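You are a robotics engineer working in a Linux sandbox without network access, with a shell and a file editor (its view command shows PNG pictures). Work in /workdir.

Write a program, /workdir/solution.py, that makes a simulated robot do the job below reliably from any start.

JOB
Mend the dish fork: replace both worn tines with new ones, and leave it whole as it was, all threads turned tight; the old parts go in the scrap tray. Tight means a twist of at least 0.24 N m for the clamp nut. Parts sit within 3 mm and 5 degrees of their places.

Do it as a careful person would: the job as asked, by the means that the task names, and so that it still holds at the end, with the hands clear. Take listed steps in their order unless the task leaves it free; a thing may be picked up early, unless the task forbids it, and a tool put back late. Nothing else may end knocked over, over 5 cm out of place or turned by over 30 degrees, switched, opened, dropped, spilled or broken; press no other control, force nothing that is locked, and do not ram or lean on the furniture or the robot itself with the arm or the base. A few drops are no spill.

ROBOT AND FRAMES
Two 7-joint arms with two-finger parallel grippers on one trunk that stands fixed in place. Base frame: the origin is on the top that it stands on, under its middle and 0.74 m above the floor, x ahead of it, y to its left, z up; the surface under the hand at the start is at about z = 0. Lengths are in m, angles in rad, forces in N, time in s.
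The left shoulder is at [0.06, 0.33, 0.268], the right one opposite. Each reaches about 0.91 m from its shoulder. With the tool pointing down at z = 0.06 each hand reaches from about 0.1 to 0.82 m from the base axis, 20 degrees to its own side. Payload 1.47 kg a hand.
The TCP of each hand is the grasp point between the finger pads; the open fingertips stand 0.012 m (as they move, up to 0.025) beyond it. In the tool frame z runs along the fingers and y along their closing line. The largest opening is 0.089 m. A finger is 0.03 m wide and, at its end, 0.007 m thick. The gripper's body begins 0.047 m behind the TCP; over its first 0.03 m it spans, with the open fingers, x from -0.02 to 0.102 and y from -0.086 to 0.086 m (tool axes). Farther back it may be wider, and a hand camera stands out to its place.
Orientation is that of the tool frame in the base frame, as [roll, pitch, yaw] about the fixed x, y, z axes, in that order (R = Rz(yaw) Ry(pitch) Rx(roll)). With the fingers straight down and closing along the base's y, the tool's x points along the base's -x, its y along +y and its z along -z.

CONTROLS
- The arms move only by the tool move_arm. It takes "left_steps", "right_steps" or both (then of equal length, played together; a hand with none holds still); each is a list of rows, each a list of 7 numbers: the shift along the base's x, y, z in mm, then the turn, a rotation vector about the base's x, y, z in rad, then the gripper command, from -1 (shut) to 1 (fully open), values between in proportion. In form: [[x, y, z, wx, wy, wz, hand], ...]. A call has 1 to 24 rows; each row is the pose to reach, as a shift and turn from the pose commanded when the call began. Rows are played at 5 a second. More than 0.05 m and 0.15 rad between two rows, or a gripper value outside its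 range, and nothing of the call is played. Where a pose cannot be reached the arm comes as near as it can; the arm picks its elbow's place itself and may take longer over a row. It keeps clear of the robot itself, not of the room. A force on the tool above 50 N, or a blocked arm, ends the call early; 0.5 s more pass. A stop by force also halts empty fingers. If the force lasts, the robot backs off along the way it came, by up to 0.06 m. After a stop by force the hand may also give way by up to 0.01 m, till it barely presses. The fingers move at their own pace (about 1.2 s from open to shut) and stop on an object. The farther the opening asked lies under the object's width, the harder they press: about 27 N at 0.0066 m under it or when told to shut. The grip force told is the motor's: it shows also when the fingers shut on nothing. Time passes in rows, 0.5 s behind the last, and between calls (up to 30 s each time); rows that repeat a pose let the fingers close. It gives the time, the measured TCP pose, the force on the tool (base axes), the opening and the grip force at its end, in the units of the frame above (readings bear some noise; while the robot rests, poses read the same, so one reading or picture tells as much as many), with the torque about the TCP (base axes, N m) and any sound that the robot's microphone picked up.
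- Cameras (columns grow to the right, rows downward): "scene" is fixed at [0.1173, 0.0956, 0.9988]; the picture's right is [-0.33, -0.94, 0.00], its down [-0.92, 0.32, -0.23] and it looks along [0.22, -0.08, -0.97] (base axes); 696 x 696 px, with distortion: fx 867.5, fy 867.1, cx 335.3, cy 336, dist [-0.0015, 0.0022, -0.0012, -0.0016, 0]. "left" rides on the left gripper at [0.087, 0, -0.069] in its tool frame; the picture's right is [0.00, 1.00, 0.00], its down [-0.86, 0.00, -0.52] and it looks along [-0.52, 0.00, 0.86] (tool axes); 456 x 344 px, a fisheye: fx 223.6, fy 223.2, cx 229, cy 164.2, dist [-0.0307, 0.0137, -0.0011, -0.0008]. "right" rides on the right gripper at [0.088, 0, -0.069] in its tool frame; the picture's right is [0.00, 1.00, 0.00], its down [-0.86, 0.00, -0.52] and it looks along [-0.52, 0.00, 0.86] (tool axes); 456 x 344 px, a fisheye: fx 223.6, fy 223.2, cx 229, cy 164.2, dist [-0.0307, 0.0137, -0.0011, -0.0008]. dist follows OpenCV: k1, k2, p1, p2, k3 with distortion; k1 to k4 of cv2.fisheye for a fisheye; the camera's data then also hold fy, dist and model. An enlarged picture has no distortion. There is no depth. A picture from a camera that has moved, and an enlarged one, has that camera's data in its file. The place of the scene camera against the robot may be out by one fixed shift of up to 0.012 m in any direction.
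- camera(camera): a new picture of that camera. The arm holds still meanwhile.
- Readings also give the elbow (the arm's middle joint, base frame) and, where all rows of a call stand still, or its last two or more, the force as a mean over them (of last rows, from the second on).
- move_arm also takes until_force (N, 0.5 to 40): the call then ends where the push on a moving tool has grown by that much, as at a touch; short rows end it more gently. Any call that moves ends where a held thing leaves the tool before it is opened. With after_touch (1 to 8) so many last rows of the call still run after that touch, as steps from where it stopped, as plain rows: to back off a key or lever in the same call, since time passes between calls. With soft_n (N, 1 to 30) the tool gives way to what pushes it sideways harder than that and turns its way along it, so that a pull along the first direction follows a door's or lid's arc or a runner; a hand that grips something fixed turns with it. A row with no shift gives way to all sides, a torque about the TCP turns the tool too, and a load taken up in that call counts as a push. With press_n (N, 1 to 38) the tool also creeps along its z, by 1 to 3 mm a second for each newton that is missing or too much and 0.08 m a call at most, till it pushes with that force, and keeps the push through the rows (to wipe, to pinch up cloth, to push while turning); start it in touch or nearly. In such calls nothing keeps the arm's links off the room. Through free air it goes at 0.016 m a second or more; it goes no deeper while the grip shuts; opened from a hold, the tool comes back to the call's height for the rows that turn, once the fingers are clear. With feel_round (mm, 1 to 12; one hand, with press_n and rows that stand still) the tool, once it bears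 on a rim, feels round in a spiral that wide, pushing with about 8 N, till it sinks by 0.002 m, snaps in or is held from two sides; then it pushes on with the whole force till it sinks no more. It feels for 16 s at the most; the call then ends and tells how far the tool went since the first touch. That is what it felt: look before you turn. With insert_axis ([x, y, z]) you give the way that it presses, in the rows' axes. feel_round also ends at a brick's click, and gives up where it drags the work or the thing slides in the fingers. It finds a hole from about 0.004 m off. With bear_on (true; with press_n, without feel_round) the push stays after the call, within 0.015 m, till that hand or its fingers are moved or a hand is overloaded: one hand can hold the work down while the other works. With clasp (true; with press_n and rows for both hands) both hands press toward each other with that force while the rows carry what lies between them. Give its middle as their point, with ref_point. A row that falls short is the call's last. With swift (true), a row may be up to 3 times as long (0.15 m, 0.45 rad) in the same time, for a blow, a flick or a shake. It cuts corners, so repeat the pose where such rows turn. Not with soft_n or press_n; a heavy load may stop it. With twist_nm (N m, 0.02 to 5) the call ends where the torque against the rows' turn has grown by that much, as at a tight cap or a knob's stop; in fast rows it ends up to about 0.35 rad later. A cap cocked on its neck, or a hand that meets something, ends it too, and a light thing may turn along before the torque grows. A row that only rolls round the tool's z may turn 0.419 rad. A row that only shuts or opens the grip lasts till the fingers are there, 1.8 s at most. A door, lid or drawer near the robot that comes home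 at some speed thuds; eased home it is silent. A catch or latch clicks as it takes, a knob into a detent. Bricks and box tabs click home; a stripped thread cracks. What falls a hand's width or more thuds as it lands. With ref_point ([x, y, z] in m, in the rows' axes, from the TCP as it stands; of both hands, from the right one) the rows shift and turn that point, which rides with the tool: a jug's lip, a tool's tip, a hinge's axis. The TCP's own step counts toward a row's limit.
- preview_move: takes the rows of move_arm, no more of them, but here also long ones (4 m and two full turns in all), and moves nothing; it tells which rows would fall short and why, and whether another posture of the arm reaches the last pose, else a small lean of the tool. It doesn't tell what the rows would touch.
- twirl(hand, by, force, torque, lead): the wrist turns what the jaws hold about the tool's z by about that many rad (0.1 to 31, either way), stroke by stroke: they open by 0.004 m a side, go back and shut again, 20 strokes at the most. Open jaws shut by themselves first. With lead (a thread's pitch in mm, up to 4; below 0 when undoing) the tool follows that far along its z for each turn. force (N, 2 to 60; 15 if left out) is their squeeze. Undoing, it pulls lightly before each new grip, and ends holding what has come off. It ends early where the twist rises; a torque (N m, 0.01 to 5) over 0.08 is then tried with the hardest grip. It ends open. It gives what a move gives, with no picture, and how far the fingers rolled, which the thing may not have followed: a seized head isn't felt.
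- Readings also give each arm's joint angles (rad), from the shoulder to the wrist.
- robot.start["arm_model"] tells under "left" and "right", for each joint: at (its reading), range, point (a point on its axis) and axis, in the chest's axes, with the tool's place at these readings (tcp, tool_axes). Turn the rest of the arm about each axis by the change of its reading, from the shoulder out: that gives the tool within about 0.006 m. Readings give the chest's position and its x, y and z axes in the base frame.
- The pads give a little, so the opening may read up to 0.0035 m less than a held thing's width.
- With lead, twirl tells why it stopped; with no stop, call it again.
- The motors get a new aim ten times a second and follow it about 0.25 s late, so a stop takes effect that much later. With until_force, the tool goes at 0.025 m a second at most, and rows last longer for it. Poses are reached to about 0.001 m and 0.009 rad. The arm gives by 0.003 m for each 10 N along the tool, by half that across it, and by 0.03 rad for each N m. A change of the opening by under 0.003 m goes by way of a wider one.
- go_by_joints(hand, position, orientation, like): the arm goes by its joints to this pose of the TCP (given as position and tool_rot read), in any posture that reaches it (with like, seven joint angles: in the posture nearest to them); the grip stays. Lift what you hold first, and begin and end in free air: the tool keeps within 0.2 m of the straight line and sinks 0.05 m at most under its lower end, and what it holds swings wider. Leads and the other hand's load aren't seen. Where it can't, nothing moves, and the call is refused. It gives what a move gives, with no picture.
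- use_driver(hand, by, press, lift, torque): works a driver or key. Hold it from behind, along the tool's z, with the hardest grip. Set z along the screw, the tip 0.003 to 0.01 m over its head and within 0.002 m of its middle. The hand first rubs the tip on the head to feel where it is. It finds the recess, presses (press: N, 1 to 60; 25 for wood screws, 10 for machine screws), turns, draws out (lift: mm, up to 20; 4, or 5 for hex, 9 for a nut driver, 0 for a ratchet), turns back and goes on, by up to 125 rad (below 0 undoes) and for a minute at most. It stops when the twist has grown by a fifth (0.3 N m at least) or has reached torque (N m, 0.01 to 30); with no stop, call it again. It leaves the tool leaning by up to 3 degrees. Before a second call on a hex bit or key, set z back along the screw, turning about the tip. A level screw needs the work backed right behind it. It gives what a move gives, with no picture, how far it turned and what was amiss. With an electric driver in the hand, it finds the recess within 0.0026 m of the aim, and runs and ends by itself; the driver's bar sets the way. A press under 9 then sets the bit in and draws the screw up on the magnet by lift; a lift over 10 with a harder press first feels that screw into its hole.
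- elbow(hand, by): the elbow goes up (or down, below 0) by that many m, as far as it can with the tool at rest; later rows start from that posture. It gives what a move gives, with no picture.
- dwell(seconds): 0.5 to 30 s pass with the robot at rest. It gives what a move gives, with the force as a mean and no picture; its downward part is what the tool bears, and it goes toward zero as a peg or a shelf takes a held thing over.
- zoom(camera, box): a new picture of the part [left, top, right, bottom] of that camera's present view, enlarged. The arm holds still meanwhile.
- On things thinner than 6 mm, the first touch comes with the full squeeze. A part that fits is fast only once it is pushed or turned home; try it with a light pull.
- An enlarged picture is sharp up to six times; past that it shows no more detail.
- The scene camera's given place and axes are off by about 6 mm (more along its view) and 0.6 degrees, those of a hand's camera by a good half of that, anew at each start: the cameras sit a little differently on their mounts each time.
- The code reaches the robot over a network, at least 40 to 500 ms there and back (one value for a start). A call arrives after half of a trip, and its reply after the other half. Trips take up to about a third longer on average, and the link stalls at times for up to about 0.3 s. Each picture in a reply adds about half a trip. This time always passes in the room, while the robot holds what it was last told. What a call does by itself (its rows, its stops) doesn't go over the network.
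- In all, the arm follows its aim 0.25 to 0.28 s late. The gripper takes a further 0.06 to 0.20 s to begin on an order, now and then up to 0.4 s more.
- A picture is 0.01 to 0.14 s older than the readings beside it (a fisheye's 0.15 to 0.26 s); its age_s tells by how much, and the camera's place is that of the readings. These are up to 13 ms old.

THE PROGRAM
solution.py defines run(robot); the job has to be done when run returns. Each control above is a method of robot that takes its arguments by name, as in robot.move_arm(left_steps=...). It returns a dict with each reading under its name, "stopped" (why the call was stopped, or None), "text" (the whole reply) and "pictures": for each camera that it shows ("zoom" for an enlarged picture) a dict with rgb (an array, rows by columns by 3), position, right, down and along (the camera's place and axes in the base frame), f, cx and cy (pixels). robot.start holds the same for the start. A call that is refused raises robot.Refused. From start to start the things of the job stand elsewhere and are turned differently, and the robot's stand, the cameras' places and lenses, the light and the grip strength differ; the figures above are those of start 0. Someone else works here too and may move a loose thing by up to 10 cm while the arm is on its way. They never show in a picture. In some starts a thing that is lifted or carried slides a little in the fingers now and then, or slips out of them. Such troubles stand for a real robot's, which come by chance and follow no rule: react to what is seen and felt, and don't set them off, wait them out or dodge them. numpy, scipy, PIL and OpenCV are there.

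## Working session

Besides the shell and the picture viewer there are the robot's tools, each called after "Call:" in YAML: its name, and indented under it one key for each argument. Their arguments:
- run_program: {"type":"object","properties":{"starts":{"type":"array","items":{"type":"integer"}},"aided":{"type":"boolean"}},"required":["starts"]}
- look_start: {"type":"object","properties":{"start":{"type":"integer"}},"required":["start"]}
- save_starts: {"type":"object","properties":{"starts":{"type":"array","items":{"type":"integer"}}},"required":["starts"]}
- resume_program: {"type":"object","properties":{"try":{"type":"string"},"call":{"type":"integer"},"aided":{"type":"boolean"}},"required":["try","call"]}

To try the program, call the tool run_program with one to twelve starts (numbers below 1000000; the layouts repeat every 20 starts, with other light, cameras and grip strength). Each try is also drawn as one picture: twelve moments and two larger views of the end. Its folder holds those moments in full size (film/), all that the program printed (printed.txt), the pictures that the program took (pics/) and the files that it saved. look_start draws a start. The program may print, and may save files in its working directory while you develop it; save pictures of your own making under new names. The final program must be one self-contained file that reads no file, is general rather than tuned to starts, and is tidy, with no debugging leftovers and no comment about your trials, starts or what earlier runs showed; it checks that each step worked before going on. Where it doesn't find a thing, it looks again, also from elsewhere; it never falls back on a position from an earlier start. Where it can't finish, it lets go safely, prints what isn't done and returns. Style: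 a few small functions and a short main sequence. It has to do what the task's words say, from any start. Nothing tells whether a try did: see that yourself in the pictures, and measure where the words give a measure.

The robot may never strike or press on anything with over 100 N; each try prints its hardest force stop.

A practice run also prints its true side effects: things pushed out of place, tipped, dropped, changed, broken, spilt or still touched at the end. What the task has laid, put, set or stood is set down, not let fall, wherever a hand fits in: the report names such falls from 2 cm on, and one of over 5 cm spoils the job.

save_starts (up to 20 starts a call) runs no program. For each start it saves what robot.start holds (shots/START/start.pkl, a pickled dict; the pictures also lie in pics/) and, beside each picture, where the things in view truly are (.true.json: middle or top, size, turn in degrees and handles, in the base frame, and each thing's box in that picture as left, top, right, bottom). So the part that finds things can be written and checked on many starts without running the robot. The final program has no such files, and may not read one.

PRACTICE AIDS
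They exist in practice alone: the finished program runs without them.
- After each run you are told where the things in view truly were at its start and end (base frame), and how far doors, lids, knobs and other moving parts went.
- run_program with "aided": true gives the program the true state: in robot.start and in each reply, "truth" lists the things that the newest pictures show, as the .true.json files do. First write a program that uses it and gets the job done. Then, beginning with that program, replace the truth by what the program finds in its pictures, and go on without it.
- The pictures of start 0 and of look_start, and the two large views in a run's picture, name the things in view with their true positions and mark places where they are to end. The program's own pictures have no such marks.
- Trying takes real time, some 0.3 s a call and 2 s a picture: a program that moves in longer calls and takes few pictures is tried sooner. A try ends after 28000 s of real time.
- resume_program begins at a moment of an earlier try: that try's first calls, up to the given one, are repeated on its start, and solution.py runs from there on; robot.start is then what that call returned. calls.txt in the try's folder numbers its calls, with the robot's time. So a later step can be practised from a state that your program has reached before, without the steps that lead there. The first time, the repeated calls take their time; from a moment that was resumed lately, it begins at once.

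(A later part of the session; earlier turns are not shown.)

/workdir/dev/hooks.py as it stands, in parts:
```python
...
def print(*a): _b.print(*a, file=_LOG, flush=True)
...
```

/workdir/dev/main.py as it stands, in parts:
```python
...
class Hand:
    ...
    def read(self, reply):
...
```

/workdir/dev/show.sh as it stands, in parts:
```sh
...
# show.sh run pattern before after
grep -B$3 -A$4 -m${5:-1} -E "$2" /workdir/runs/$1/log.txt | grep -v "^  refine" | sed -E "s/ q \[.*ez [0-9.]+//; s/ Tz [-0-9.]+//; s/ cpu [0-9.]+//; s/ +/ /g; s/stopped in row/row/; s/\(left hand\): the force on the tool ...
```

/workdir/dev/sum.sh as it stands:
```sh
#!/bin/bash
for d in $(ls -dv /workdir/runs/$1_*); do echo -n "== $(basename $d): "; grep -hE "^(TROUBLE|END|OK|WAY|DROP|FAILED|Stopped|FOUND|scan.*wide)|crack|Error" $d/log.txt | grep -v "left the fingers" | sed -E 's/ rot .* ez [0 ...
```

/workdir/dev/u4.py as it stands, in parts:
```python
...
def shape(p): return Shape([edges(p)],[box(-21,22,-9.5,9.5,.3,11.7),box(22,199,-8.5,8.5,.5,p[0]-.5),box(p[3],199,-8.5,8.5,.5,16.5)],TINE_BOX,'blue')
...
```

View /workdir/tmp/tray.png

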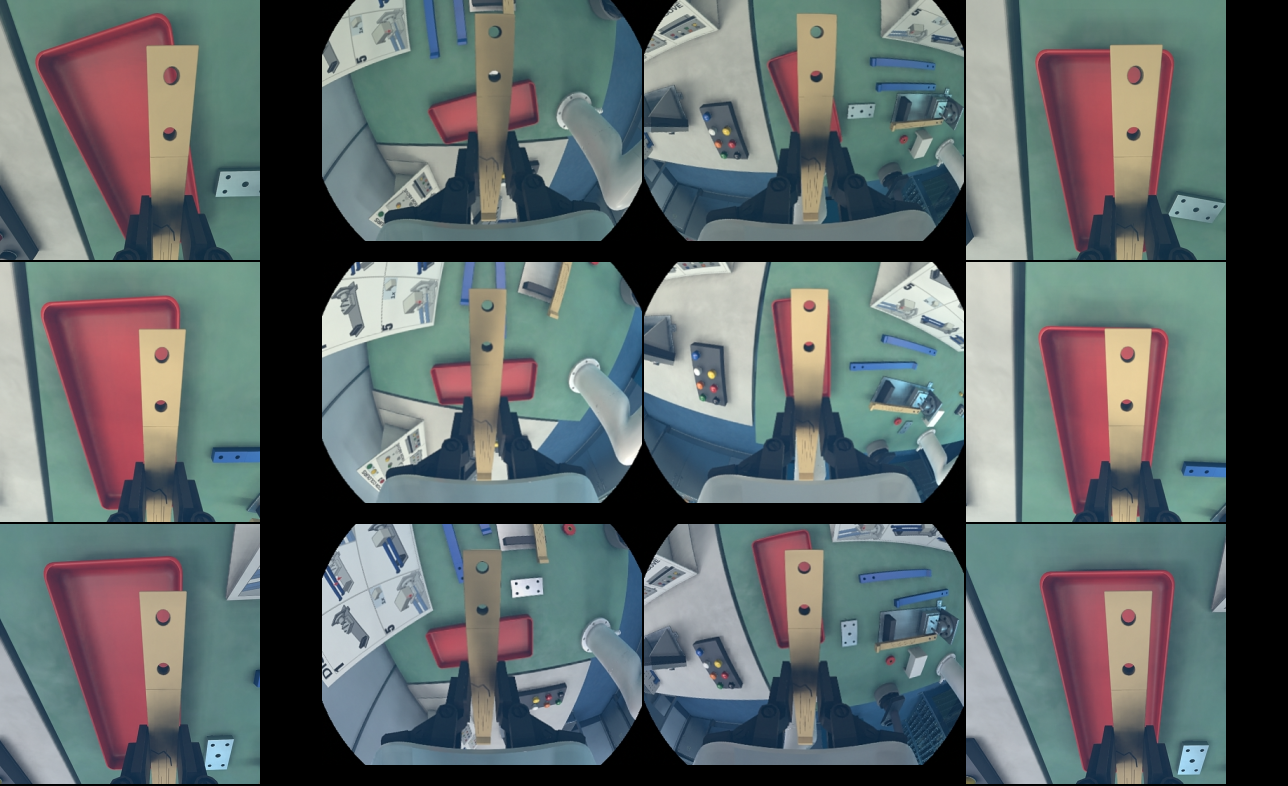

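```bash
cd /workdir; cp solution.py dev/final_v8.py; cat dev/slipper.py | cut -c1-200; cat dev/main.py dev/hooks.py dev/slipper.py > solution.py
```

```text
_rng = np.random.default_rng(); _SL = {'row': None, 'n': 0, 'held': None, 'troubles': 0}
_play = Hand.play
def _slip_play(self, frames, **options):
    if self.held is not _SL['held']:
        _SL['held'] = self.held
        _SL['row'] = int(_rng.integers(2, 30)) if self.held and _SL['n'] < 5 and _rng.random() < (0.38 if self.held.grasp.lay is None else 0.1) else None
    if self.held and _SL['row'] is not None and not options and self.asked < self.held.grasp.width:
        if _SL['row'] < min(len(frames), 22):
            k = _SL['row']; _SL['row'] = None; _SL['n'] += 1; part = self.held
            rows = [[*difference(f, self.aim).tolist(), -1.0 if i < k else min(2 * (part.grasp.width + 7) / WIDE_OPEN - 1, 1)] for i, f in enumerate((frames + [frames[-1]])[:k + 2])]
            self.read(self.robot.move_arm(left_steps=rows)); self.aim = self.tool
            self.read(self.robot.move_arm(left_steps=[[0, 0, 0, 0, 0, 0, rows[-1][-1]]] * 3))
            print('DROP', part.name, (self.tool @ part.in_hand @ pose(*part.shape.middle))[:3, 3].round(0))
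            self.check_load(); return None
        _SL['row'] = max(_SL['row'] - len(frames), 0)
    return _play(self, frames, **options)
Hand.play = _slip_play
```

```bash
cd /workdir; sed "s/_SL\['n'\] < 5 and _rng.random() < (0.38 if/_SL['n'] < 3 and _rng.random() < ({'nut': 0.6, 'clamp plate': 0.35}.get(self.held.name, 0.12) if/" dev/slipper.py > dev/slipper2.py; diff dev/slipper.py dev/slipper2.py | wc -l; cat dev/main.py dev/hooks.py dev/slipper2.py > solution.py; python -c "import ast;ast.parse(open('solution.py').read())"
```

```text
4
```

Call:
run_program:
  starts: [600,601,603,604,607,608,610,611,615,617]
  aided: true

```text
start 600: the program ran to its end; ended at 831 s after 230 calls; force stops 0; side effects: none; picture: runs/032_start600/film.png
truly, at the start (base frame, m): new tine middle [0.381, 0.048, 0.009], turned -82.0 degrees; new tine middle [0.437, 0.018, 0.009], turned 87.0 degrees; fork hood middle [0.296, -0.1, 0.065], turned -90.0 degrees; worn tine middle [0.27, -0.011, 0.053], turned -90.0 degrees; worn tine middle [0.322, -0.011, 0.053], turned -90.0 degrees; scrap tray top [0.356, 0.259, 0.004], turned -86.0 degrees; scrap tray middle [0.356, 0.259, 0.015], turned -86.0 degrees; leaflet middle [0.625, -0.03, 0.133], turned -90.0 degrees
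truly, at the end (base frame, m): new tine middle [0.381, 0.048, 0.009], turned -82.0 degrees; new tine middle [0.437, 0.018, 0.009], turned 87.0 degrees; clamp plate middle [0.296, -0.1, 0.062], turned -90.0 degrees; clamp nut middle [0.265, -0.04, 0.014], turned 126.0 degrees; fork hood middle [0.152, -0.079, 0.028], turned -88.0 degrees; worn tine middle [0.27, -0.011, 0.053], turned -90.0 degrees; worn tine middle [0.322, -0.011, 0.053], turned -90.0 degrees; scrap tray top [0.356, 0.259, 0.004], turned -86.0 degrees; leaflet middle [0.625, -0.03, 0.133], turned -90.0 degrees; scrap tray middle [0.356, 0.259, 0.015], turned -86.0 degrees

start 601: the program ran to its end; ended at 695 s after 286 calls; force stops 0; side effects: none; picture: runs/032_start601/film.png
truly, at the start (base frame, m): new tine middle [0.381, 0.01, 0.009], turned -70.0 degrees; new tine middle [0.463, 0.004, 0.009], turned -91.0 degrees; fork hood middle [0.296, -0.1, 0.065], turned -90.0 degrees; worn tine middle [0.27, -0.011, 0.053], turned -90.0 degrees; worn tine middle [0.322, -0.011, 0.053], turned -90.0 degrees; scrap tray top [0.303, 0.266, 0.004], turned -103.0 degrees; leaflet middle [0.619, 0.011, 0.133], turned -90.0 degrees; scrap tray middle [0.303, 0.266, 0.015], turned -103.0 degrees; stop pin middle [0.361, -0.45, 0.011], turned 90.0 degrees; stop pin middle [0.416, -0.45, 0.011], turned 90.0 degrees
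truly, at the end (base frame, m): new tine middle [0.381, 0.01, 0.009], turned -70.0 degrees; new tine middle [0.463, 0.004, 0.009], turned -91.0 degrees; clamp plate middle [0.296, -0.1, 0.062], turned -90.0 degrees; clamp nut middle [0.296, -0.1, 0.076], turned -90.0 degrees; fork hood middle [0.027, -0.198, 0.046], turned -91.0 degrees; worn tine middle [0.27, -0.011, 0.054], turned -90.0 degrees; worn tine middle [0.322, -0.011, 0.054], turned -90.0 degrees

start 603: the program ran to its end; ended at 1529 s after 586 calls; force stops 0; side effects: none; picture: runs/032_start603/film.png
truly, at the start (base frame, m): new tine middle [0.369, 0.033, 0.009], turned -88.0 degrees; new tine middle [0.434, 0.057, 0.009], turned -89.0 degrees; fork hood middle [0.296, -0.1, 0.065], turned -90.0 degrees; worn tine middle [0.27, -0.011, 0.053], turned -90.0 degrees; worn tine middle [0.322, -0.011, 0.053], turned -90.0 degrees; scrap tray top [0.327, 0.318, 0.004], turned -77.0 degrees; leaflet middle [0.588, -0.07, 0.133], turned -90.0 degrees; scrap tray middle [0.327, 0.318, 0.015], turned -77.0 degrees
truly, at the end (base frame, m): new tine middle [0.296, -0.24, 0.009], turned 0.0 degrees; new tine middle [0.436, -0.08, 0.009], turned -90.0 degrees; clamp plate middle [0.397, 0.2, 0.005], turned -90.0 degrees; fork hood middle [0.156, 0.02, 0.028], turned -90.0 degrees; worn tine middle [0.322, 0.341, 0.013], turned 13.0 degrees; worn tine middle [0.329, 0.297, 0.013], turned 13.0 degrees; scrap tray top [0.327, 0.318, 0.004], turned -77.0 degrees; stop pin middle [0.361, -0.45, 0.011], turned 90.0 degrees; stop pin middle [0.416, -0.45, 0.011], turned 90.0 degrees; leaflet middle [0.588, -0.07, 0.133], turned -90.0 degrees; thumb nut middle [0.356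, -0.51, 0.009], turned 90.0 degrees; thumb nut middle [0.416, -0.51, 0.009], turned 90.0 degrees; number tag middle [0.271, -0.56, 0.024], turned 0.0 degrees; tag holder middle [0.271, -0.56, 0.01], turned -90.0 degrees; tag reader middle [0.356, -0.575, 0.008], turned -86.0 degrees

start 604: the program ran to its end; ended at 1104 s after 353 calls; force stops 0; side effects: none; picture: runs/032_start604/film.png
truly, at the start (base frame, m): new tine middle [0.376, 0.225, 0.009], turned -97.0 degrees; new tine middle [0.449, 0.039, 0.009], turned -86.0 degrees; fork hood middle [0.296, 0.1, 0.065], turned -90.0 degrees; worn tine middle [0.27, 0.189, 0.053], turned -90.0 degrees; worn tine middle [0.322, 0.189, 0.053], turned -90.0 degrees; scrap tray top [0.253, 0.506, 0.004], turned -71.0 degrees; leaflet middle [0.616, 0.184, 0.133], turned -89.0 degrees; scrap tray middle [0.253, 0.506, 0.015], turned -71.0 degrees; stop pin middle [0.361, -0.25, 0.011], turned 90.0 degrees; stop pin middle [0.416, -0.25, 0.011], turned 90.0 degrees
truly, at the end (base frame, m): new tine middle [0.269, 0.188, 0.053], turned -90.0 degrees; new tine middle [0.321, 0.188, 0.053], turned -90.0 degrees; fork hood middle [0.296, 0.1, 0.065], turned -90.0 degrees; worn tine middle [0.259, 0.484, 0.013], turned 19.0 degrees; worn tine middle [0.244, 0.526, 0.013], turned 18.0 degrees; scrap tray top [0.253, 0.506, 0.004], turned -71.0 degrees; leaflet middle [0.616, 0.184, 0.133], turned -89.0 degrees

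start 607: the program ran to its end; ended at 1162 s after 410 calls; force stops 0; side effects: none; picture: runs/032_start607/film.png
truly, at the start (base frame, m): new tine middle [0.446, 0.153, 0.009], turned -96.0 degrees; new tine middle [0.161, 0.037, 0.009], turned -75.0 degrees; fork hood middle [0.296, 0.0, 0.065], turned -90.0 degrees; worn tine middle [0.27, 0.089, 0.053], turned -90.0 degrees; worn tine middle [0.322, 0.089, 0.053], turned -90.0 degrees; scrap tray top [0.268, 0.397, 0.004], turned -103.0 degrees; stop pin middle [0.416, -0.35, 0.011], turned 90.0 degrees; thumb nut middle [0.416, -0.41, 0.009], turned 90.0 degrees; scrap tray middle [0.268, 0.397, 0.015], turned -103.0 degrees; stop pin middle [0.361, -0.35, 0.011], turned 90.0 degrees; stop bar middle [0.441, -0.5, 0.006], turned -2.0 degrees; thumb nut middle [0.356, -0.41, 0.009], turned 90.0 degrees; tag reader middle [0.356, -0.475, 0.008], turned -86.0 degrees; yellow lane button middle [0.271, 0.654, 0.024], turned -90.0 degrees; blue lane button middle [0.321, 0.706, 0.024], turned -90.0 degrees; red lane button middle [0.221, 0.654, 0.024], turned -90.0 degrees
truly, at the end (base frame, m): new tine middle [0.323, 0.089, 0.053], turned -90.0 degrees; new tine middle [0.27, 0.089, 0.053], turned -90.0 degrees; clamp plate middle [0.296, 0.0, 0.062], turned -90.0 degrees; clamp nut middle [0.296, 0.0, 0.075], turned 124.0 degrees; fork hood middle [0.296, 0.0, 0.065], turned -90.0 degrees; worn tine middle [0.263, 0.375, 0.013], turned -13.0 degrees; worn tine middle [0.271, 0.419, 0.013], turned -13.0 degrees; scrap tray top [0.268, 0.397, 0.004], turned -103.0 degrees; leaflet middle [0.62, 0.129, 0.133], turned -91.0 degrees

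start 608: the program ran to its end; ended at 1055 s after 371 calls; force stops 0; side effects: none; picture: runs/032_start608/film.png
truly, at the start (base frame, m): new tine middle [0.375, 0.275, 0.009], turned -91.0 degrees; new tine middle [0.429, 0.317, 0.009], turned -93.0 degrees; fork hood middle [0.296, 0.2, 0.065], turned -90.0 degrees; worn tine middle [0.27, 0.289, 0.053], turned -90.0 degrees; worn tine middle [0.322, 0.289, 0.053], turned -90.0 degrees; scrap tray top [0.246, 0.57, 0.004], turned -58.0 degrees; scrap tray middle [0.246, 0.57, 0.015], turned -58.0 degrees; stop pin middle [0.416, -0.15, 0.011], turned 90.0 degrees; stop pin middle [0.361, -0.15, 0.011], turned 90.0 degrees; leaflet middle [0.603, 0.249, 0.133], turned -94.0 degrees; thumb nut middle [0.416, -0.21, 0.009], turned 90.0 degrees; thumb nut middle [0.356, -0.21, 0.009], turned 90.0 degrees
truly, at the end (base frame, m): new tine middle [0.271, 0.289, 0.053], turned -90.0 degrees; new tine middle [0.322, 0.289, 0.053], turned -90.0 degrees; clamp plate middle [0.295, 0.2, 0.062], turned -90.0 degrees; clamp nut middle [0.296, 0.2, 0.075], turned 32.0 degrees; fork hood middle [0.296, 0.2, 0.065], turned -90.0 degrees; worn tine middle [0.256, 0.551, 0.013], turned 32.0 degrees; worn tine middle [0.232, 0.587, 0.013], turned 32.0 degrees; scrap tray top [0.246, 0.57, 0.004], turned -58.0 degrees; leaflet middle [0.603, 0.249, 0.133], turned -94.0 degrees

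start 610: the program ran to its end; ended at 1139 s after 396 calls; force stops 0; side effects: none; picture: runs/032_start610/film.png
truly, at the start (base frame, m): new tine middle [0.136, 0.046, 0.009], turned 76.0 degrees; new tine middle [0.424, 0.031, 0.009], turned -75.0 degrees; fork hood middle [0.296, -0.1, 0.065], turned -90.0 degrees; worn tine middle [0.27, -0.011, 0.053], turned -90.0 degrees; worn tine middle [0.322, -0.011, 0.053], turned -90.0 degrees; scrap tray top [0.305, 0.256, 0.004], turned -85.0 degrees; leaflet middle [0.603, -0.048, 0.133], turned -89.0 degrees; scrap tray middle [0.305, 0.256, 0.015], turned -85.0 degrees; stop pin middle [0.361, -0.45, 0.011], turned 90.0 degrees; stop pin middle [0.416, -0.45, 0.011], turned 90.0 degrees
truly, at the end (base frame, m): new tine middle [0.27, -0.01, 0.053], turned -90.0 degrees; new tine middle [0.317, -0.011, 0.053], turned -87.0 degrees; clamp plate middle [0.296, -0.1, 0.062], turned -90.0 degrees; fork hood middle [0.296, -0.1, 0.065], turned -90.0 degrees; worn tine middle [0.304, 0.279, 0.013], turned 5.0 degrees; worn tine middle [0.305, 0.233, 0.013], turned 5.0 degrees; leaflet middle [0.603, -0.048, 0.133], turned -89.0 degrees

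start 611: the program ran to its end; ended at 1038 s after 691 calls; force stops 0; side effects: none; picture: runs/032_start611/film.png
truly, at the start (base frame, m): new tine middle [0.397, -0.031, 0.009], turned 101.0 degrees; new tine middle [0.465, 0.024, 0.009], turned -86.0 degrees; fork hood middle [0.296, -0.1, 0.065], turned -90.0 degrees; worn tine middle [0.27, -0.011, 0.053], turned -90.0 degrees; worn tine middle [0.322, -0.011, 0.053], turned -90.0 degrees; scrap tray top [0.448, 0.256, 0.004], turned -90.0 degrees; scrap tray middle [0.448, 0.256, 0.015], turned -90.0 degrees; leaflet middle [0.605, -0.1, 0.133], turned -90.0 degrees; stop pin middle [0.361, -0.45, 0.011], turned 90.0 degrees; stop pin middle [0.416, -0.45, 0.011], turned 90.0 degrees
truly, at the end (base frame, m): new tine middle [0.398, -0.031, 0.009], turned 101.0 degrees; new tine middle [0.465, 0.024, 0.009], turned -86.0 degrees; clamp plate middle [0.296, -0.1, 0.062], turned -89.0 degrees; clamp nut middle [0.359, 0.058, 0.015], turned 38.0 degrees; fork hood middle [0.156, 0.02, 0.028], turned -90.0 degrees; worn tine middle [0.27, -0.011, 0.053], turned -90.0 degrees; worn tine middle [0.319, -0.011, 0.053], turned -88.0 degrees; scrap tray top [0.448, 0.256, 0.004], turned -90.0 degrees; scrap tray middle [0.448, 0.256, 0.015], turned -90.0 degrees; leaflet middle [0.605, -0.1, 0.133], turned -90.0 degrees

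start 615: the program ran to its end; ended at 1016 s after 303 calls; force stops 0; side effects: none; picture: runs/032_start615/film.png
truly, at the start (base frame, m): new tine middle [0.409, 0.046, 0.009], turned 93.0 degrees; new tine middle [0.46, 0.02, 0.009], turned -89.0 degrees; fork hood middle [0.296, -0.1, 0.065], turned -90.0 degrees; worn tine middle [0.27, -0.011, 0.053], turned -90.0 degrees; worn tine middle [0.322, -0.011, 0.053], turned -90.0 degrees; scrap tray top [0.414, 0.301, 0.004], turned -103.0 degrees; scrap tray middle [0.414, 0.301, 0.015], turned -103.0 degrees; leaflet middle [0.594, -0.112, 0.133], turned -91.0 degrees; yellow lane button middle [0.271, 0.554, 0.024], turned -90.0 degrees
truly, at the end (base frame, m): new tine middle [0.27, -0.011, 0.053], turned -90.0 degrees; new tine middle [0.322, -0.01, 0.053], turned -90.0 degrees; clamp nut middle [0.296, -0.1, 0.075], turned -145.0 degrees; fork hood middle [0.296, -0.1, 0.065], turned -90.0 degrees; worn tine middle [0.409, 0.28, 0.013], turned -13.0 degrees; worn tine middle [0.418, 0.326, 0.013], turned -15.0 degrees; scrap tray top [0.414, 0.301, 0.004], turned -103.0 degrees; leaflet middle [0.594, -0.112, 0.133], turned -91.0 degrees

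start 617: the program ran to its end; ended at 1748 s after 581 calls; force stops 0; side effects: none; picture: runs/032_start617/film.png
truly, at the start (base frame, m): new tine middle [0.403, 0.301, 0.009], turned 93.0 degrees; new tine middle [0.479, 0.335, 0.009], turned 95.0 degrees; fork hood middle [0.296, 0.2, 0.065], turned -90.0 degrees; worn tine middle [0.27, 0.289, 0.053], turned -90.0 degrees; worn tine middle [0.322, 0.289, 0.053], turned -90.0 degrees; scrap tray top [0.237, 0.507, 0.004], turned -91.0 degrees; scrap tray middle [0.237, 0.507, 0.015], turned -91.0 degrees; leaflet middle [0.616, 0.29, 0.133], turned -91.0 degrees; stop pin middle [0.416, -0.15, 0.011], turned 90.0 degrees; stop pin middle [0.361, -0.15, 0.011], turned 90.0 degrees; thumb nut middle [0.416, -0.21, 0.009], turned 90.0 degrees; thumb nut middle [0.356, -0.21, 0.009], turned 90.0 degrees; tag reader middle [0.356, -0.275, 0.008], turned -86.0 degrees
truly, at the end (base frame, m): new tine middle [0.269, 0.288, 0.053], turned -90.0 degrees; new tine middle [0.321, 0.29, 0.053], turned -90.0 degrees; clamp plate middle [0.295, 0.2, 0.062], turned -90.0 degrees; clamp nut middle [0.296, 0.2, 0.075], turned 174.0 degrees; fork hood middle [0.296, 0.2, 0.065], turned -90.0 degrees; worn tine middle [0.236, 0.485, 0.013], turned -1.0 degrees; worn tine middle [0.236, 0.53, 0.013], turned -1.0 degrees; scrap tray top [0.237, 0.507, 0.004], turned -91.0 degrees; leaflet middle [0.616, 0.29, 0.133], turned -91.0 degrees; scrap tray middle [0.237, 0.507, 0.015], turned -91.0 degrees
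```

```bash
cd /workdir; cp dev/final_v8.py solution.py; for d in runs/032_*; do echo -n "== $(basename $d | cut -c10-): "; grep -hE "^(TROUBLE|END|OK|DROP|Stopped|FOUND|scan.*wide)|Error" $d/log.txt | grep -v "left the fingers" | sed -E 's/TROUBLE/T/; s/^scan ([0-9]+) wide.*/w\1/; s/^OK.*/ok/; s/FOUND/F/; s/ +/ /g; s/\[ /[/g; s/\. / /g; s/\.\]/]/g; s/ the / /g; s/ s[01]\.[0-9]+//; s/ true.*//; s/^T [0-9]+/T/; s/^F [0-9]+/F/; s/Not done.*//' | cut -c1-55 | awk '!s[$0]++' | tr '\n' '|' ; echo; done
```

```text
== 600: DROP nut [285 -91 125]|F [285 -83 83] tilt 94|DROP nut [247 -46 126]|w23|w25|w27|w29|w31|w33|w35|T nut was not found|Stopped: nut was not found |END sim 831 real 1357|
== 601: DROP hood [233 -99 141]|w16|F [101 -98 28] tilt 179|F [101 -98 28] tilt 180|T fingers met something on way to hood|F [99 -99 28] tilt 179|T left hand did not arrive (None)|F [28 -191 46] tilt 89|T no room to grasp hood|F [28 -191 47] tilt 89|F [27 -194 47] tilt 89|F [29 -195 48] tilt 89|F [28 -195 48] tilt 89|F [27 -198 46] tilt 90|F [28 -198 47] tilt 89|Stopped: no room to grasp hood |END sim 695 real 1192|
== 603: DROP hood [157 -79 57]|F [155 -69 28] tilt 0|DROP nut [319 42 123]|F [318 32 65] tilt 1|DROP nut [388 74 123]|F [409 76 14] tilt 158|T fingers missed nut|F [409 79 14] tilt 159|F [408 81 9] tilt 180|F [407 82 9] tilt 180|T fingers met something on way to new tine|F [296 -240 8] tilt 0|F [296 -241 9] tilt 2|F [296 -240 9] tilt 0|F [296 -240 9] tilt 1|F [296 -240 8] tilt 2|Stopped: fingers met something on way to new tine |END sim 1529 real 2284|
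== 604: DROP nut [220 69 123]|F [226 72 9] tilt 0|T fingers missed nut|w23|F [190 164 10] tilt 0|DROP clamp plate [296 100 90]|F [296 101 63] tilt 0|DROP new tine [376 226 123]|F [374 225 8] tilt 0|ok|END sim 1104 real 1665|
== 607: DROP nut [435 -20 59]|F [505 28 9] tilt 0|ok|DROP nut [295 0 110]|w65|F [199 -66 9] tilt 180|DROP nut [415 64 36]|F [415 65 9] tilt 0|END sim 1162 real 1753|
== 608: DROP nut [194 61 80]|F [195 59 10] tilt 0|DROP nut [397 -1 36]|F [397 1 9] tilt 0|DROP clamp plate [335 458 71]|F [338 459 6] tilt 0|ok|T clamp plate did not go down into its place|END sim 1055 real 1530|
== 610: ok|F [135 51 11] tilt 90|F [450 -16 8] tilt 0|DROP clamp plate [475 178 33]|F [474 181 6] tilt 0|DROP clamp plate [473 181 26]|F [473 181 5] tilt 0|DROP clamp plate [472 180 32]|F [473 179 6] tilt 0|END sim 1139 real 1693|
== 611: DROP hood [295 -99 141]|F [296 -100 66] tilt 0|DROP nut [376 120 80]|F [397 121 8] tilt 180|DROP nut [398 120 35]|F [399 121 9] tilt 180|T left hand did not arrive (out of reach)|T no room to set down nut|Stopped: no room to set down nut |END sim 1037 real 1923|
== 615: DROP worn tine [406 263 122]|F [428 289 12] tilt 2|DROP worn tine [428 288 33]|F [426 284 13] tilt 0|ok|T fingers missed nut|F [202 76 9] tilt 0|END sim 1015 real 1466|
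== 617: DROP nut [201 94 124]|w18|F [178 175 9] tilt 180|T fingers missed nut|F [171 175 9] tilt 180|F [171 176 9] tilt 180|F [169 177 9] tilt 180|F [170 178 9] tilt 180|F [416 83 9] tilt 180|DROP nut [417 87 37]|F [418 90 9] tilt 0|ok|T nut did not go down tight|DROP nut [296 199 124]|F [296 200 84] tilt 0|END sim 1748 real 2494|
```

```bash
cd /workdir; grep -vE "^    #|^  refine|^  spot" runs/032_start610/log.txt | sed -n '/^fit new tine/,$p' | sed -E 's/ +/ /g; s/ cpu.*//; s/ up \[[^]]*\]//; s/ real [0-9]+//; s/ d \[.*//' | cut -c1-90 | head -70
```

```text
fit new tine [sim 456]
 fit 39 NEW_TINE (447.1,-54.6,0.0 yaw 105.3) share 0.98
 fit 40 NEW_TINE (402.1,111.1,0.0 yaw -74.8) share 0.45
close_on new tine [sim 463]
set_down new tine [sim 477]
 fit 41 NEW_TINE (321.3,-99.2,85.5 yaw 89.7) share 0.98
 fit 42 NEW_TINE (321.2,-99.2,85.5 yaw 89.7) share 0.96
 down new tine short 0.6
 fit 43 NEW_TINE (322.6,-99.5,45.0 yaw 90.0) share 0.85
 fit 44 NEW_TINE (322.8,78.7,45.0 yaw -90.0) share 0.55
OK new tine 0.9 0.1
fit new tine [sim 495]
 fit 45 NEW_TINE (115.3,-39.6,0.0 yaw 76.4) share 0.52
 fit 46 NEW_TINE (157.2,133.5,0.0 yaw -103.5) share 0.89
close_on new tine [sim 501]
set_down new tine [sim 524]
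TROUBLE 47 the new tine has left the fingers
Trying again, as the new tine has left the fingers.
fit new tine [sim 528]
search new tine [sim 528]
scan 48 close NEW_TINE [135. 51. 12.]
FOUND 48 [135. 51. 11.] tilt 90 s0.66 true 90 e1
 fit 49 NEW_TINE (150.4,139.2,10.7 yaw -94.5) share 0.85
 fit 50 NEW_TINE (124.1,-37.7,10.7 yaw 84.7) share 0.48
close_on new tine [sim 576]
WAY new tine to [0. 0.7 0.7] tool [ 0. 0. -1.]
set_down new tine [sim 587]
 fit 51 NEW_TINE (449.4,-115.3,36.9 yaw 89.7) share 0.82
 fit 52 NEW_TINE (442.9,-131.3,43.9 yaw 86.9) share 0.73
 down new tine short -0.8
 fit 53 NEW_TINE (443.4,-106.0,8.9 yaw 88.6) share 0.24
 fit 54 NEW_TINE (454.8,68.1,8.9 yaw -89.5) share 0.27
search new tine [sim 612]
scan 55 close NEW_TINE [450. -16. 10.]
FOUND 55 [450. -16. 8.] tilt 0 s0.68 true 0 e1
 fit 56 NEW_TINE (449.5,-104.9,0.0 yaw 89.6) share 0.97
 fit 57 NEW_TINE (450.6,73.4,0.0 yaw -90.3) share 0.54
close_on new tine [sim 652]
set_down new tine [sim 664]
 fit 58 NEW_TINE (269.6,-98.5,85.4 yaw 90.1) share 0.99
 fit 59 NEW_TINE (269.6,-98.5,85.5 yaw 90.1) share 0.99
 down new tine short 0.8
 fit 60 NEW_TINE (269.4,-99.4,45.0 yaw 90.1) share 0.91
 fit 61 NEW_TINE (269.3,78.9,45.0 yaw -90.0) share 0.54
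OK new tine 0.8 0.0
fit clamp plate [sim 680]
 fit 62 PLATE (475.4,179.4,-0.0 yaw -44.8) share 0.94
close_on clamp plate [sim 691]
DROP clamp plate [475. 178. 33.]
TROUBLE 63 the clamp plate has left the fingers
Trying again, as the clamp plate has left the fingers.
fit clamp plate [sim 707]
search clamp plate [sim 707]
scan 64 close PLATE [473. 180. 7.]
FOUND 64 [474. 181. 6.] tilt 0 s0.73 true 0 e1
 fit 65 PLATE (474.0,180.6,1.0 yaw -41.0) share 0.99
close_on clamp plate [sim 756]
DROP clamp plate [473. 181. 26.]
TROUBLE 66 the clamp plate has left the fingers
Trying again, as the clamp plate has left the fingers.
fit clamp plate [sim 769]
search clamp plate [sim 769]
scan 67 close PLATE [472. 180. 6.]
FOUND 67 [473. 181. 5.] tilt 0 s0.81 true 0 e0
 fit 68 PLATE (472.2,180.4,0.0 yaw -40.8) share 0.94
close_on clamp plate [sim 814]
DROP clamp plate [472. 180. 32.]
TROUBLE 69 the clamp plate has left the fingers
Trying again, as the clamp plate has left the fingers.
fit clamp plate [sim 827]
```

```bash
cd /workdir; n=$(grep -n "^set_down clamp plate" runs/032_start610/log.txt | tail -1 | cut -d: -f1); sed -n "$n,\$p" runs/032_start610/log.txt | sed -E "s/ q \[.*ez [0-9.]+//; s/ Tz [-0-9.]+//; s/ cpu [0-9.]+//; s/ +/ /g; s/stopped in row/row/; s/\(left hand\): the force on the tool changed/touch/; s/ rot [^o]* o / o /; s/ up \[[^]]*\]//; s/ d \[.*//; s/ real [0-9]+//" | grep -v "'until_force': 12" | cut -c1-150 | head -48; python - <<'E'
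import cv2,glob,numpy as np
fs=sorted(glob.glob('/workdir/runs/032_start610/fit_*.jpg'))
print([f[-7:-4] for f in fs[-12:]])
E
```

```text
set_down clamp plate [sim 882]
 #333 883s move l [473.8 178.7 137.2] o 76.0 g 25 F [0.6, -1.2, 0.1] 
 #334 889s move l [355.6 -47.5 138.9] o 76.0 g 25 F [0.7, 0.1, -0.4] 
 #335 891s move l [296.5 -99.5 137.7] o 76.0 g 25 F [0.0, 0.2, -1.3] 
 #336 892s move l [297.5 -99.6 120.4] o 76.0 g 25 F [0.1, 0.3, -0.1] 
 fit 72 PLATE (297.4,-100.0,100.6 yaw 89.8) share 0.99
 fit 73 PLATE (297.4,-99.8,100.5 yaw 89.8) share 0.99
 #339 896s move l [ 296.1 -100.6 99.5] o 76.0 g 25 F [0.6, 0.9, 1.5] {'until_force': 4.0} ['row 5 touch ']
 #345 904s move l [297.1 -98.6 86.6] o 76.0 g 25 F [-1.4, 0.1, -1.7] {'until_force': 4.0} ['row 10 touch']
 #347 909s move l [296.6 -99.7 76.9] o 76.0 g 24 F [-0.8, 0.2, 0.4] {'until_force': 4.0} ['row 15 touch']
 down clamp plate short 0.1
 #348 910s move l [295.7 -99.4 77.1] o 88.9 g 0 F [0.4, -0.3, -0.5] 
 #349 912s move l [295.5 -98.1 137.8] o 88.9 g 0 F [0.8, 0.1, -0.1] 
 fit 74 PLATE (296.0,-99.6,57.0 yaw 90.2) share 0.99
OK clamp plate 0.3 0.2
screw_on nut [sim 912]
 #351 914s move l [296.6 -98.5 138.5] o 88.9 g 0 F [0.4, -0.2, 0.6] 
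 #352 915s move l [192.5 -19.8 138.8] o 48.4 g 0 F [-0.2, 0.9, 0.4] 
 #353 917s move l [193.3 -19.7 87.6] o 48.4 g 0 F [-0.5, -0.2, 1.2] 
 fit 75 NUT (193.8,-20.1,0.0 yaw 90.4) share 1.00
close_on nut [sim 917]
 #357 922s move l [193.5 -20.8 29.1] o 48.4 g 0 F [0.1, 0.0, 0.5] {'until_force': 5} 
 #358 924s move l [193.5 -20.8 29.1] o 30.8 g 24 F [0.4, 0.2, 0.6] 
 #359 926s move l [194. -19.8 57.2] o 30.8 g 25 F [-0.3, 0.0, 0.5] 
set_down nut [sim 926]
 #360 928s move l [195.8 -21. 144.1] o 30.8 g 25 F [-0.5, -0.2, 0.1] 
 #361 930s move l [ 296.7 -100.8 143. ] o 30.8 g 25 F [-0.1, -0.6, 0.3] 
 #362 931s move l [ 295.6 -101. 131.2] o 30.8 g 25 F [-0.3, 0.2, 1.0] 
 fit 76 NUT (294.9,-100.1,101.4 yaw 90.1) share 0.95
 fit 77 NUT (294.9,-100.1,101.4 yaw 90.1) share 0.95
 #366 936s move l [ 296.3 -100.3 103.6] o 30.8 g 25 F [-2.9, 2.7, 1.8] {'until_force': 4.0} ['row 6 touch ']
 down nut short -1.5
 #367 1001s twir l [ 295.7 -100.3 100.3] o 46.9 g 0 F [0.6, -0.4, 0.2] {'by': 30.787608005179976, 'lead': 1.25, 'torque': 0.36} ['fingers rolled: 19.0
 #368 1065s twir l [ 295.9 -100.4 97.2] o 46.9 g 0 F [0.1, 0.5, 0.4] {'by': 30.787608005179976, 'lead': 1.25, 'torque': 0.36} ['fingers rolled: 15.882
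 #369 1099s twir l [296. -99.5 96.5] o 46.9 g 0 F [0.4, 0.4, -0.1] {'by': 30.787608005179976, 'lead': 1.25, 'torque': 0.36} ['fingers rolled: 3.211', 
 #370 1100s move l [296. -99.5 96.5] o 46.9 g 0 F [0.4, -0.6, 0.5] 
 #371 1102s move l [295.4 -98.3 156.6] o 46.9 g 0 F [-0.5, 0.0, 0.2] 
 fit 78 NUT (296.0,-99.9,67.5 yaw 80.2) share 0.95
OK nut z 67.5
fit hood [sim 1102]
 #373 1104s move l [ 158.2 -118. 138.8] o 72.7 g 0 F [0.5, 0.2, -0.2] 
 #374 1105s move l [ 157.9 -118.8 112.7] o 72.7 g 0 F [-0.3, 1.1, 0.6] 
 fit 79 HOOD (157.3,-119.7,0.0 yaw 135.3) share 1.00
close_on hood [sim 1105]
 #378 1111s move l [ 155.8 -120.9 52.1] o 72.7 g 0 F [-0.3, -0.6, 0.6] {'until_force': 5} 
 #379 1113s move l [ 156.2 -120.5 52.6] o 55.1 g 25 F [0.1, 1.3, 1.5] 
 #380 1115s move l [ 155.1 -121.2 79.7] o 55.1 g 25 F [-0.2, 0.2, -0.2] 
set_down hood [sim 1115]
['071', '072', '073', '074', '075', '076', '077', '078', '079', '080', '081', '082']
```

```bash
cd /workdir; python - <<'E'
import cv2,glob,numpy as np
t=[]
for n in (60,72,74,78):
    im=cv2.imread(f'/workdir/runs/032_start610/fit_{n:03d}.jpg'); s=min(420/im.shape[1],420/im.shape[0]); im=cv2.resize(im,None,fx=s,fy=s,interpolation=cv2.INTER_AREA); b=np.zeros((422,422,3),np.uint8); b[:im.shape[0],:im.shape[1]]=im; t.append(b)
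cv2.imwrite('tmp/a.png',np.hstack(t))
E
sed -n '/^set_down new tine \[sim 587/,/^fit clamp/p' runs/032_start610/log.txt | grep "^    #" | sed -E "s/ q \[.*ez [0-9.]+//; s/ Tz [-0-9.]+//; s/ +/ /g; s/ rot [^ ]+ [^ ]+//; s/\{.*//" | awk 'NR<=9 || NR>=20' | cut -c1-90 | head -34
```

```text
 #206 590s move l [137.1 50.2 158.5] 1.487 o 11.2 g 25 F [0.1, -0.5, -0.1] 
 #207 596s move l [365.8 -26.8 160.9] -0.958 o 11.2 g 25 F [0.2, 0.0, -0.9] 
 #208 598s move l [435.8 -19.9 161.5] -1.573 o 11.2 g 25 F [-0.4, 0.0, -0.9] 
 #209 599s move l [434.6 -22.3 60. ] -1.573 o 11.2 g 24 F [0.5, 0.9, -0.8] 
 #211 602s move l [435.2 -14.9 40.5] -1.564 o 11.2 g 25 F [-0.3, -0.3, -0.3] 
 #212 603s move l [435.2 -15. 40.6] -1.564 o 11.2 g 25 F [-0.6, 0.5, -0.4] 
 #213 604s move l [434.2 -14.5 39.5] -1.564 o 11.2 g 25 F [-0.2, 0.3, -1.5] 
 #214 605s move l [433. -15.4 39.3] -1.564 o 11.2 g 25 F [0.0, -0.3, -0.5] 
 #215 606s move l [434.5 -15.6 40.3] -1.564 o 11.2 g 25 F [-0.5, -0.3, 0.2] 
 #232 656s move l [448.5 -35.3 46.6] -1.578 o 32.8 g 0 F [-0.1, -1.0, -0.2] 
 #233 657s move l [448.5 -35.3 46.7] -1.578 o 32.8 g 0 F [-0.7, 0.4, -0.7] 
 #234 658s move l [449.7 -34.7 46.5] -1.578 o 32.8 g 0 F [-0.3, -0.4, -0.6] 
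 #235 660s move l [449. -33.8 26.6] -1.578 o 32.8 g 0 F [0.7, -0.8, 0.2] 
 #236 661s move l [449. -33.8 26.8] -1.578 o 20.0 g 24 F [0.7, 0.3, 0.8] 
 #237 664s move l [450.2 -34.9 55.5] -1.578 o 20.0 g 25 F [-0.1, -0.1, -0.6] 
 #238 665s move l [450. -34.8 139.9] -1.578 o 20.0 g 25 F [0.6, 0.4, -1.1] 
 #239 668s move l [269.6 -30.6 141.5] -1.567 o 20.0 g 25 F [-1.2, 0.2, -0.5] 
 #240 669s move l [269.4 -27.2 111.7] -1.569 o 20.0 g 25 F [-0.6, -0.2, -0.8] 
 #242 672s move l [269.7 -29.6 92.4] -1.569 o 20.0 g 25 F [-0.1, 0.8, -0.5] 
 #243 672s move l [269.7 -29.6 93.3] -1.569 o 20.0 g 26 F [1.6, 0.4, -0.8] 
 #244 673s move l [270. -28.8 92.7] -1.569 o 20.0 g 25 F [-0.8, 0.8, -0.6] 
 #245 677s move l [269.3 -27.8 71.9] -1.569 o 20.0 g 26 F [-1.0, -1.6, 0.9] 
 #246 678s move l [269.2 -27.2 72. ] -1.569 o 33.7 g 0 F [0.0, 0.4, 0.2] 
 #247 680s move l [269.4 -27.9 132. ] -1.569 o 33.7 g 0 F [-0.4, 0.6, 0.0] 
```

View /workdir/tmp/a.png

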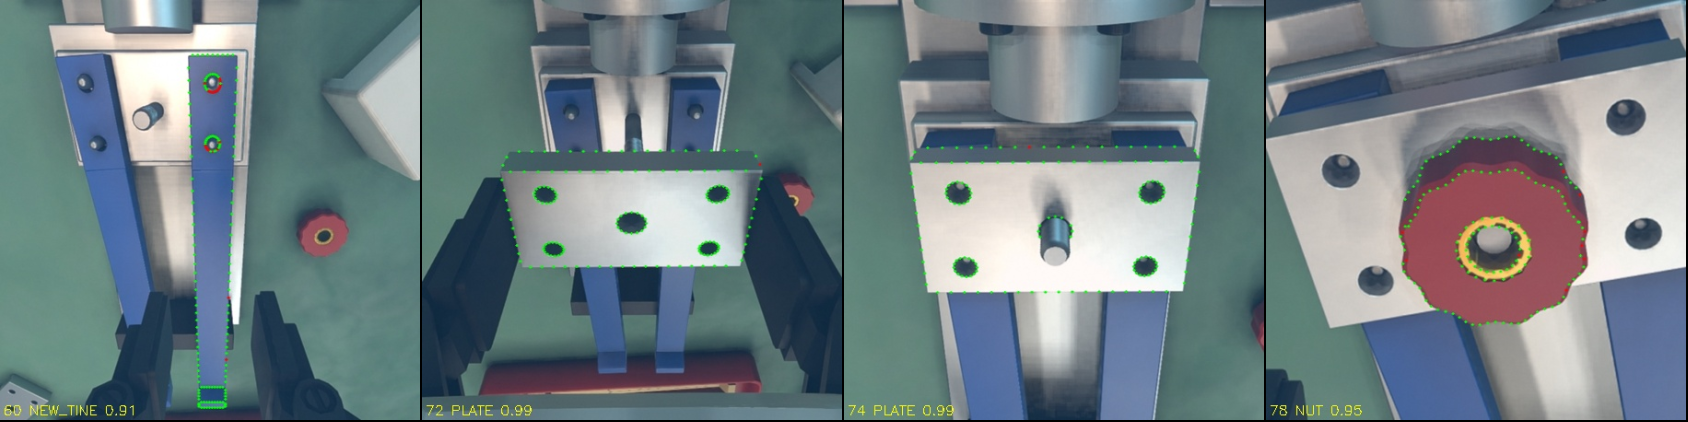

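```bash
cd /workdir; F='s/ Tz [-0-9.]+//; s/ cpu [0-9.]+//; s/ +/ /g; s/stopped in row/row/; s/\(left hand\): the force on the tool changed/touch/; s/ up \[[^]]*\]//; s/ d \[.*//; s/ real [0-9]+//; s/move l //; s/ ez [0-9.]+//; s/, /,/g'; echo 603; grep -B7 -m1 "met something on the way to the new tine" runs/032_start603/log.txt | sed -E "$F" | cut -c1-175; echo 611;  grep -B9 -A5 -m1 "^TROUBLE.*out of reach" runs/032_start611/log.txt | grep -v "^  fit" | sed -E "$F" | cut -c1-175; grep -E "^(WAY|TROUBLE|FOUND|set_down|close_on)" runs/032_start611/log.txt | tail -22 | head -14 | sed -E "$F" | cut -c1-90
```

```text
603
 fit 82 NEW_TINE (206.9,-239.7,0.0 yaw -0.2) share 0.49
close_on new tine [sim 968]
 #379 972s [ 315. -240.9 47.6] rot 0.004 -0.004 -0.009 o 26.8 g 0 F [0.5,-1.7,1.1] q [0.8,0.8,0.5,1.5,-0.4,0.9,1.4] {'until_force': 12} 
 #380 974s [ 315. -241. 47.1] rot 0.006 -0.002 -0.009 o 27.1 g 0 F [0.8,-2.4,1.3] q [0.8,0.8,0.5,1.5,-0.4,0.9,1.4] {'until_force': 12} 
 #381 975s [ 315.3 -240.9 47.2] rot 0.004 0.003 0.000 o 26.8 g 0 F [-0.2,-3.0,2.0] q [0.8,0.8,0.5,1.5,-0.4,0.9,1.4] {'until_force': 12} 
 #382 976s [ 315.2 -240.8 47.3] rot 0.004 0.003 -0.002 o 26.2 g 0 F [1.0,-4.5,0.6] q [0.8,0.8,0.5,1.5,-0.4,0.9,1.4] {'until_force': 12} 
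 #383 977s [ 314.5 -241. 47. ] rot 0.006 0.003 -0.002 o 26.2 g 0 F [0.8,-4.0,-0.7] q [0.8,0.8,0.5,1.5,-0.4,0.9,1.4] {'until_force': 5} ['row 2 touch ']
TROUBLE 83 the fingers met something on the way to the new tine
611
 #130 503s [420.5 146.2 65.3] rot 0.004 0.524 0.848 o 41.7 g 0 F [0.6,-0.6,0.9] q [0.7,0.3,-0.5,2.3,0.7,1.0,0.6] {'until_force': 12} 
 #131 506s [406.7 130.6 30.5] rot 0.004 0.524 0.848 o 41.7 g 0 F [0.4,-0.2,-0.5] q [0.8,0.3,-0.5,2.3,0.8,1.0,0.5] {'until_force': 5} 
 #132 508s [407.4 130.8 30.6] rot 0.004 0.524 0.848 o 30.9 g 28 F [-0.6,-0.3,-0.5] q [0.8,0.3,-0.5,2.3,0.8,1.0,0.5] 
WAY nut to [0. 1. 0.] tool [-0.5 -0. -0.9]
 #133 510s [406.9 130.7 58.3] rot 0.004 0.524 0.848 o 30.9 g 27 F [-0.7,-0.1,-0.4] q [0.8,0.3,-0.5,2.3,0.7,1.0,0.6] 
set_down nut [sim 510]
 #137 519s [407.4 130.6 145.9] rot -0.002 0.522 0.848 o 30.9 g 27 F [-0.2,0.0,-0.2] q [0.8,0.1,-0.5,2.3,0.5,1.1,0.8] 
 #138 524s [277.5 158.6 143.4] rot 0.002 -1.007 0.024 o 30.9 g 28 F [0.0,0.9,-0.8] q [1.8,-0.9,-0.5,3.2,-1.5,1.4,2.3] ['left hand out of reach,approached as far as the arm can
 #139 525s [277.4 158.6 143.3] rot 0.004 -1.007 0.022 o 30.9 g 28 F [0.3,0.3,-0.5] q [1.8,-0.9,-0.5,3.2,-1.5,1.4,2.3] {'until_force': 15} 
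TROUBLE 27 the left hand did not arrive (out of reach)
Trying again,as the left hand did not arrive (out of reach).
 #142 528s [251.4 157.4 160.2] rot 0.004 -1.007 0.022 o 30.9 g 28 F [-0.4,-0.3,0.2] q [1.9,-0.9,-0.4,3.1,-1.3,1.5,2.3] {'until_force': 15} 
 #143 530s [251.6 158.6 351. ] rot 0.004 -1.007 0.022 o 30.9 g 29 F [0.8,-0.6,0.1] q [1.9,-1.1,-0.1,2.8,-1.1,1.8,1.8] 
 #144 534s go_b l [358.3 62.8 350.3] rot 0.002 -0.002 -0.729 o 30.9 g 28 F [0.5,0.3,-1.2] q [0.7,-0.3,-0.0,2.0,-0.0,1.4,0.0] {'position': [0.35791929593873323,0.06308410855220
set_aside nut [sim 534]
FOUND 15 [ 296. -100. 66.] tilt 0 s0.88 true 0 e1
close_on hood [sim 135]
set_down hood [sim 148]
set_down nut [sim 367]
TROUBLE 21 the nut has left the fingers
FOUND 22 [397. 121. 8.] tilt 180 s0.80 true 180 e1
close_on nut [sim 435]
WAY nut to [0. 1. 0.] tool [-0.5 -0. -0.9]
TROUBLE 24 the nut has left the fingers
FOUND 25 [399. 121. 9.] tilt 180 s0.83 true 180 e1
close_on nut [sim 500]
WAY nut to [0. 1. 0.] tool [-0.5 -0. -0.9]
set_down nut [sim 510]
TROUBLE 27 the left hand did not arrive (out of reach)
```

```bash
cd /workdir; F='s/ Tz [-0-9.]+//; s/ cpu [0-9.]+//; s/ +/ /g; s/stopped in row/row/; s/\(left hand\): the force on the tool changed/touch/; s/ up \[[^]]*\]//; s/ d \[.*//; s/ real [0-9]+//; s/move l //; s/ ez [0-9.]+//; s/, /,/g'; sed -n '/^set_aside nut \[sim 534/,$p' runs/032_start611/log.txt | grep -v "^  fit\|^Trying" | sed -E "$F; s/ o [0-9.]+ g.*F \[[^]]*\]//" | cut -c1-130 | head -24; python - <<'E'
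import cv2,numpy as np
a=[cv2.imread(f'/workdir/runs/032_start603/trouble_083_{c}.jpg') for c in ('left','scene')]
a[1]=cv2.resize(a[1],None,fx=500/a[1].shape[0],fy=500/a[1].shape[0]); a[0]=cv2.resize(a[0],None,fx=500/a[0].shape[0],fy=500/a[0].shape[0])
cv2.imwrite('/workdir/tmp/a.png',np.hstack([x[:499] for x in a]))
E
```

```text
set_aside nut [sim 534]
TROUBLE 28 no room to set down the nut
 #211 591s [358.6 63. 380.4] rot 0.002 -0.002 -0.728 q [0.7,-0.2,-0.0,1.9,-0.0,1.5,0.0] {'until_force': 15} 
set_aside nut [sim 591]
TROUBLE 29 no room to set down the nut
 #278 651s [358. 63.2 410.5] rot 0.002 0.000 -0.728 q [0.7,-0.2,-0.0,1.8,-0.0,1.6,0.0] {'until_force': 15} 
set_aside nut [sim 651]
TROUBLE 30 no room to set down the nut
 #345 707s [357.2 63.4 440.8] rot 0.002 -0.002 -0.728 q [0.7,-0.2,-0.0,1.6,-0.0,1.7,0.0] {'until_force': 15} 
set_aside nut [sim 707]
TROUBLE 31 no room to set down the nut
 #412 763s [356.8 62. 469.8] rot 0.002 0.000 -0.728 q [0.7,-0.2,0.0,1.5,-0.0,1.8,0.0] {'until_force': 15} 
set_aside nut [sim 763]
TROUBLE 32 no room to set down the nut
 #479 818s [357.7 62.9 499.6] rot 0.002 -0.002 -0.728 q [0.7,-0.1,0.0,1.4,-0.0,1.9,0.0] {'until_force': 15} 
set_aside nut [sim 818]
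TROUBLE 33 no room to set down the nut
 #546 873s [357. 62.7 529.7] rot 0.002 -0.002 -0.728 q [0.7,-0.0,0.0,1.2,-0.0,2.0,0.0] {'until_force': 15} 
set_aside nut [sim 873]
TROUBLE 34 no room to set down the nut
Stopped: no room to set down the nut. Not done: set the nut aside,take the clamp plate off,scrap a worn tine,scrap a worn tine,fit
TROUBLE 35 no room to set down the nut
 #679 982s [357.3 63.5 482.3] rot 0.002 -0.002 -0.728 q [0.7,-0.1,0.0,1.4,0.0,1.8,0.0] {'until_force': 4.0} 
 #680 988s [357.2 62.7 434.8] rot 0.002 -0.002 -0.728 q [0.7,-0.2,0.0,1.7,0.0,1.7,0.0] {'until_force': 4.0} 
```

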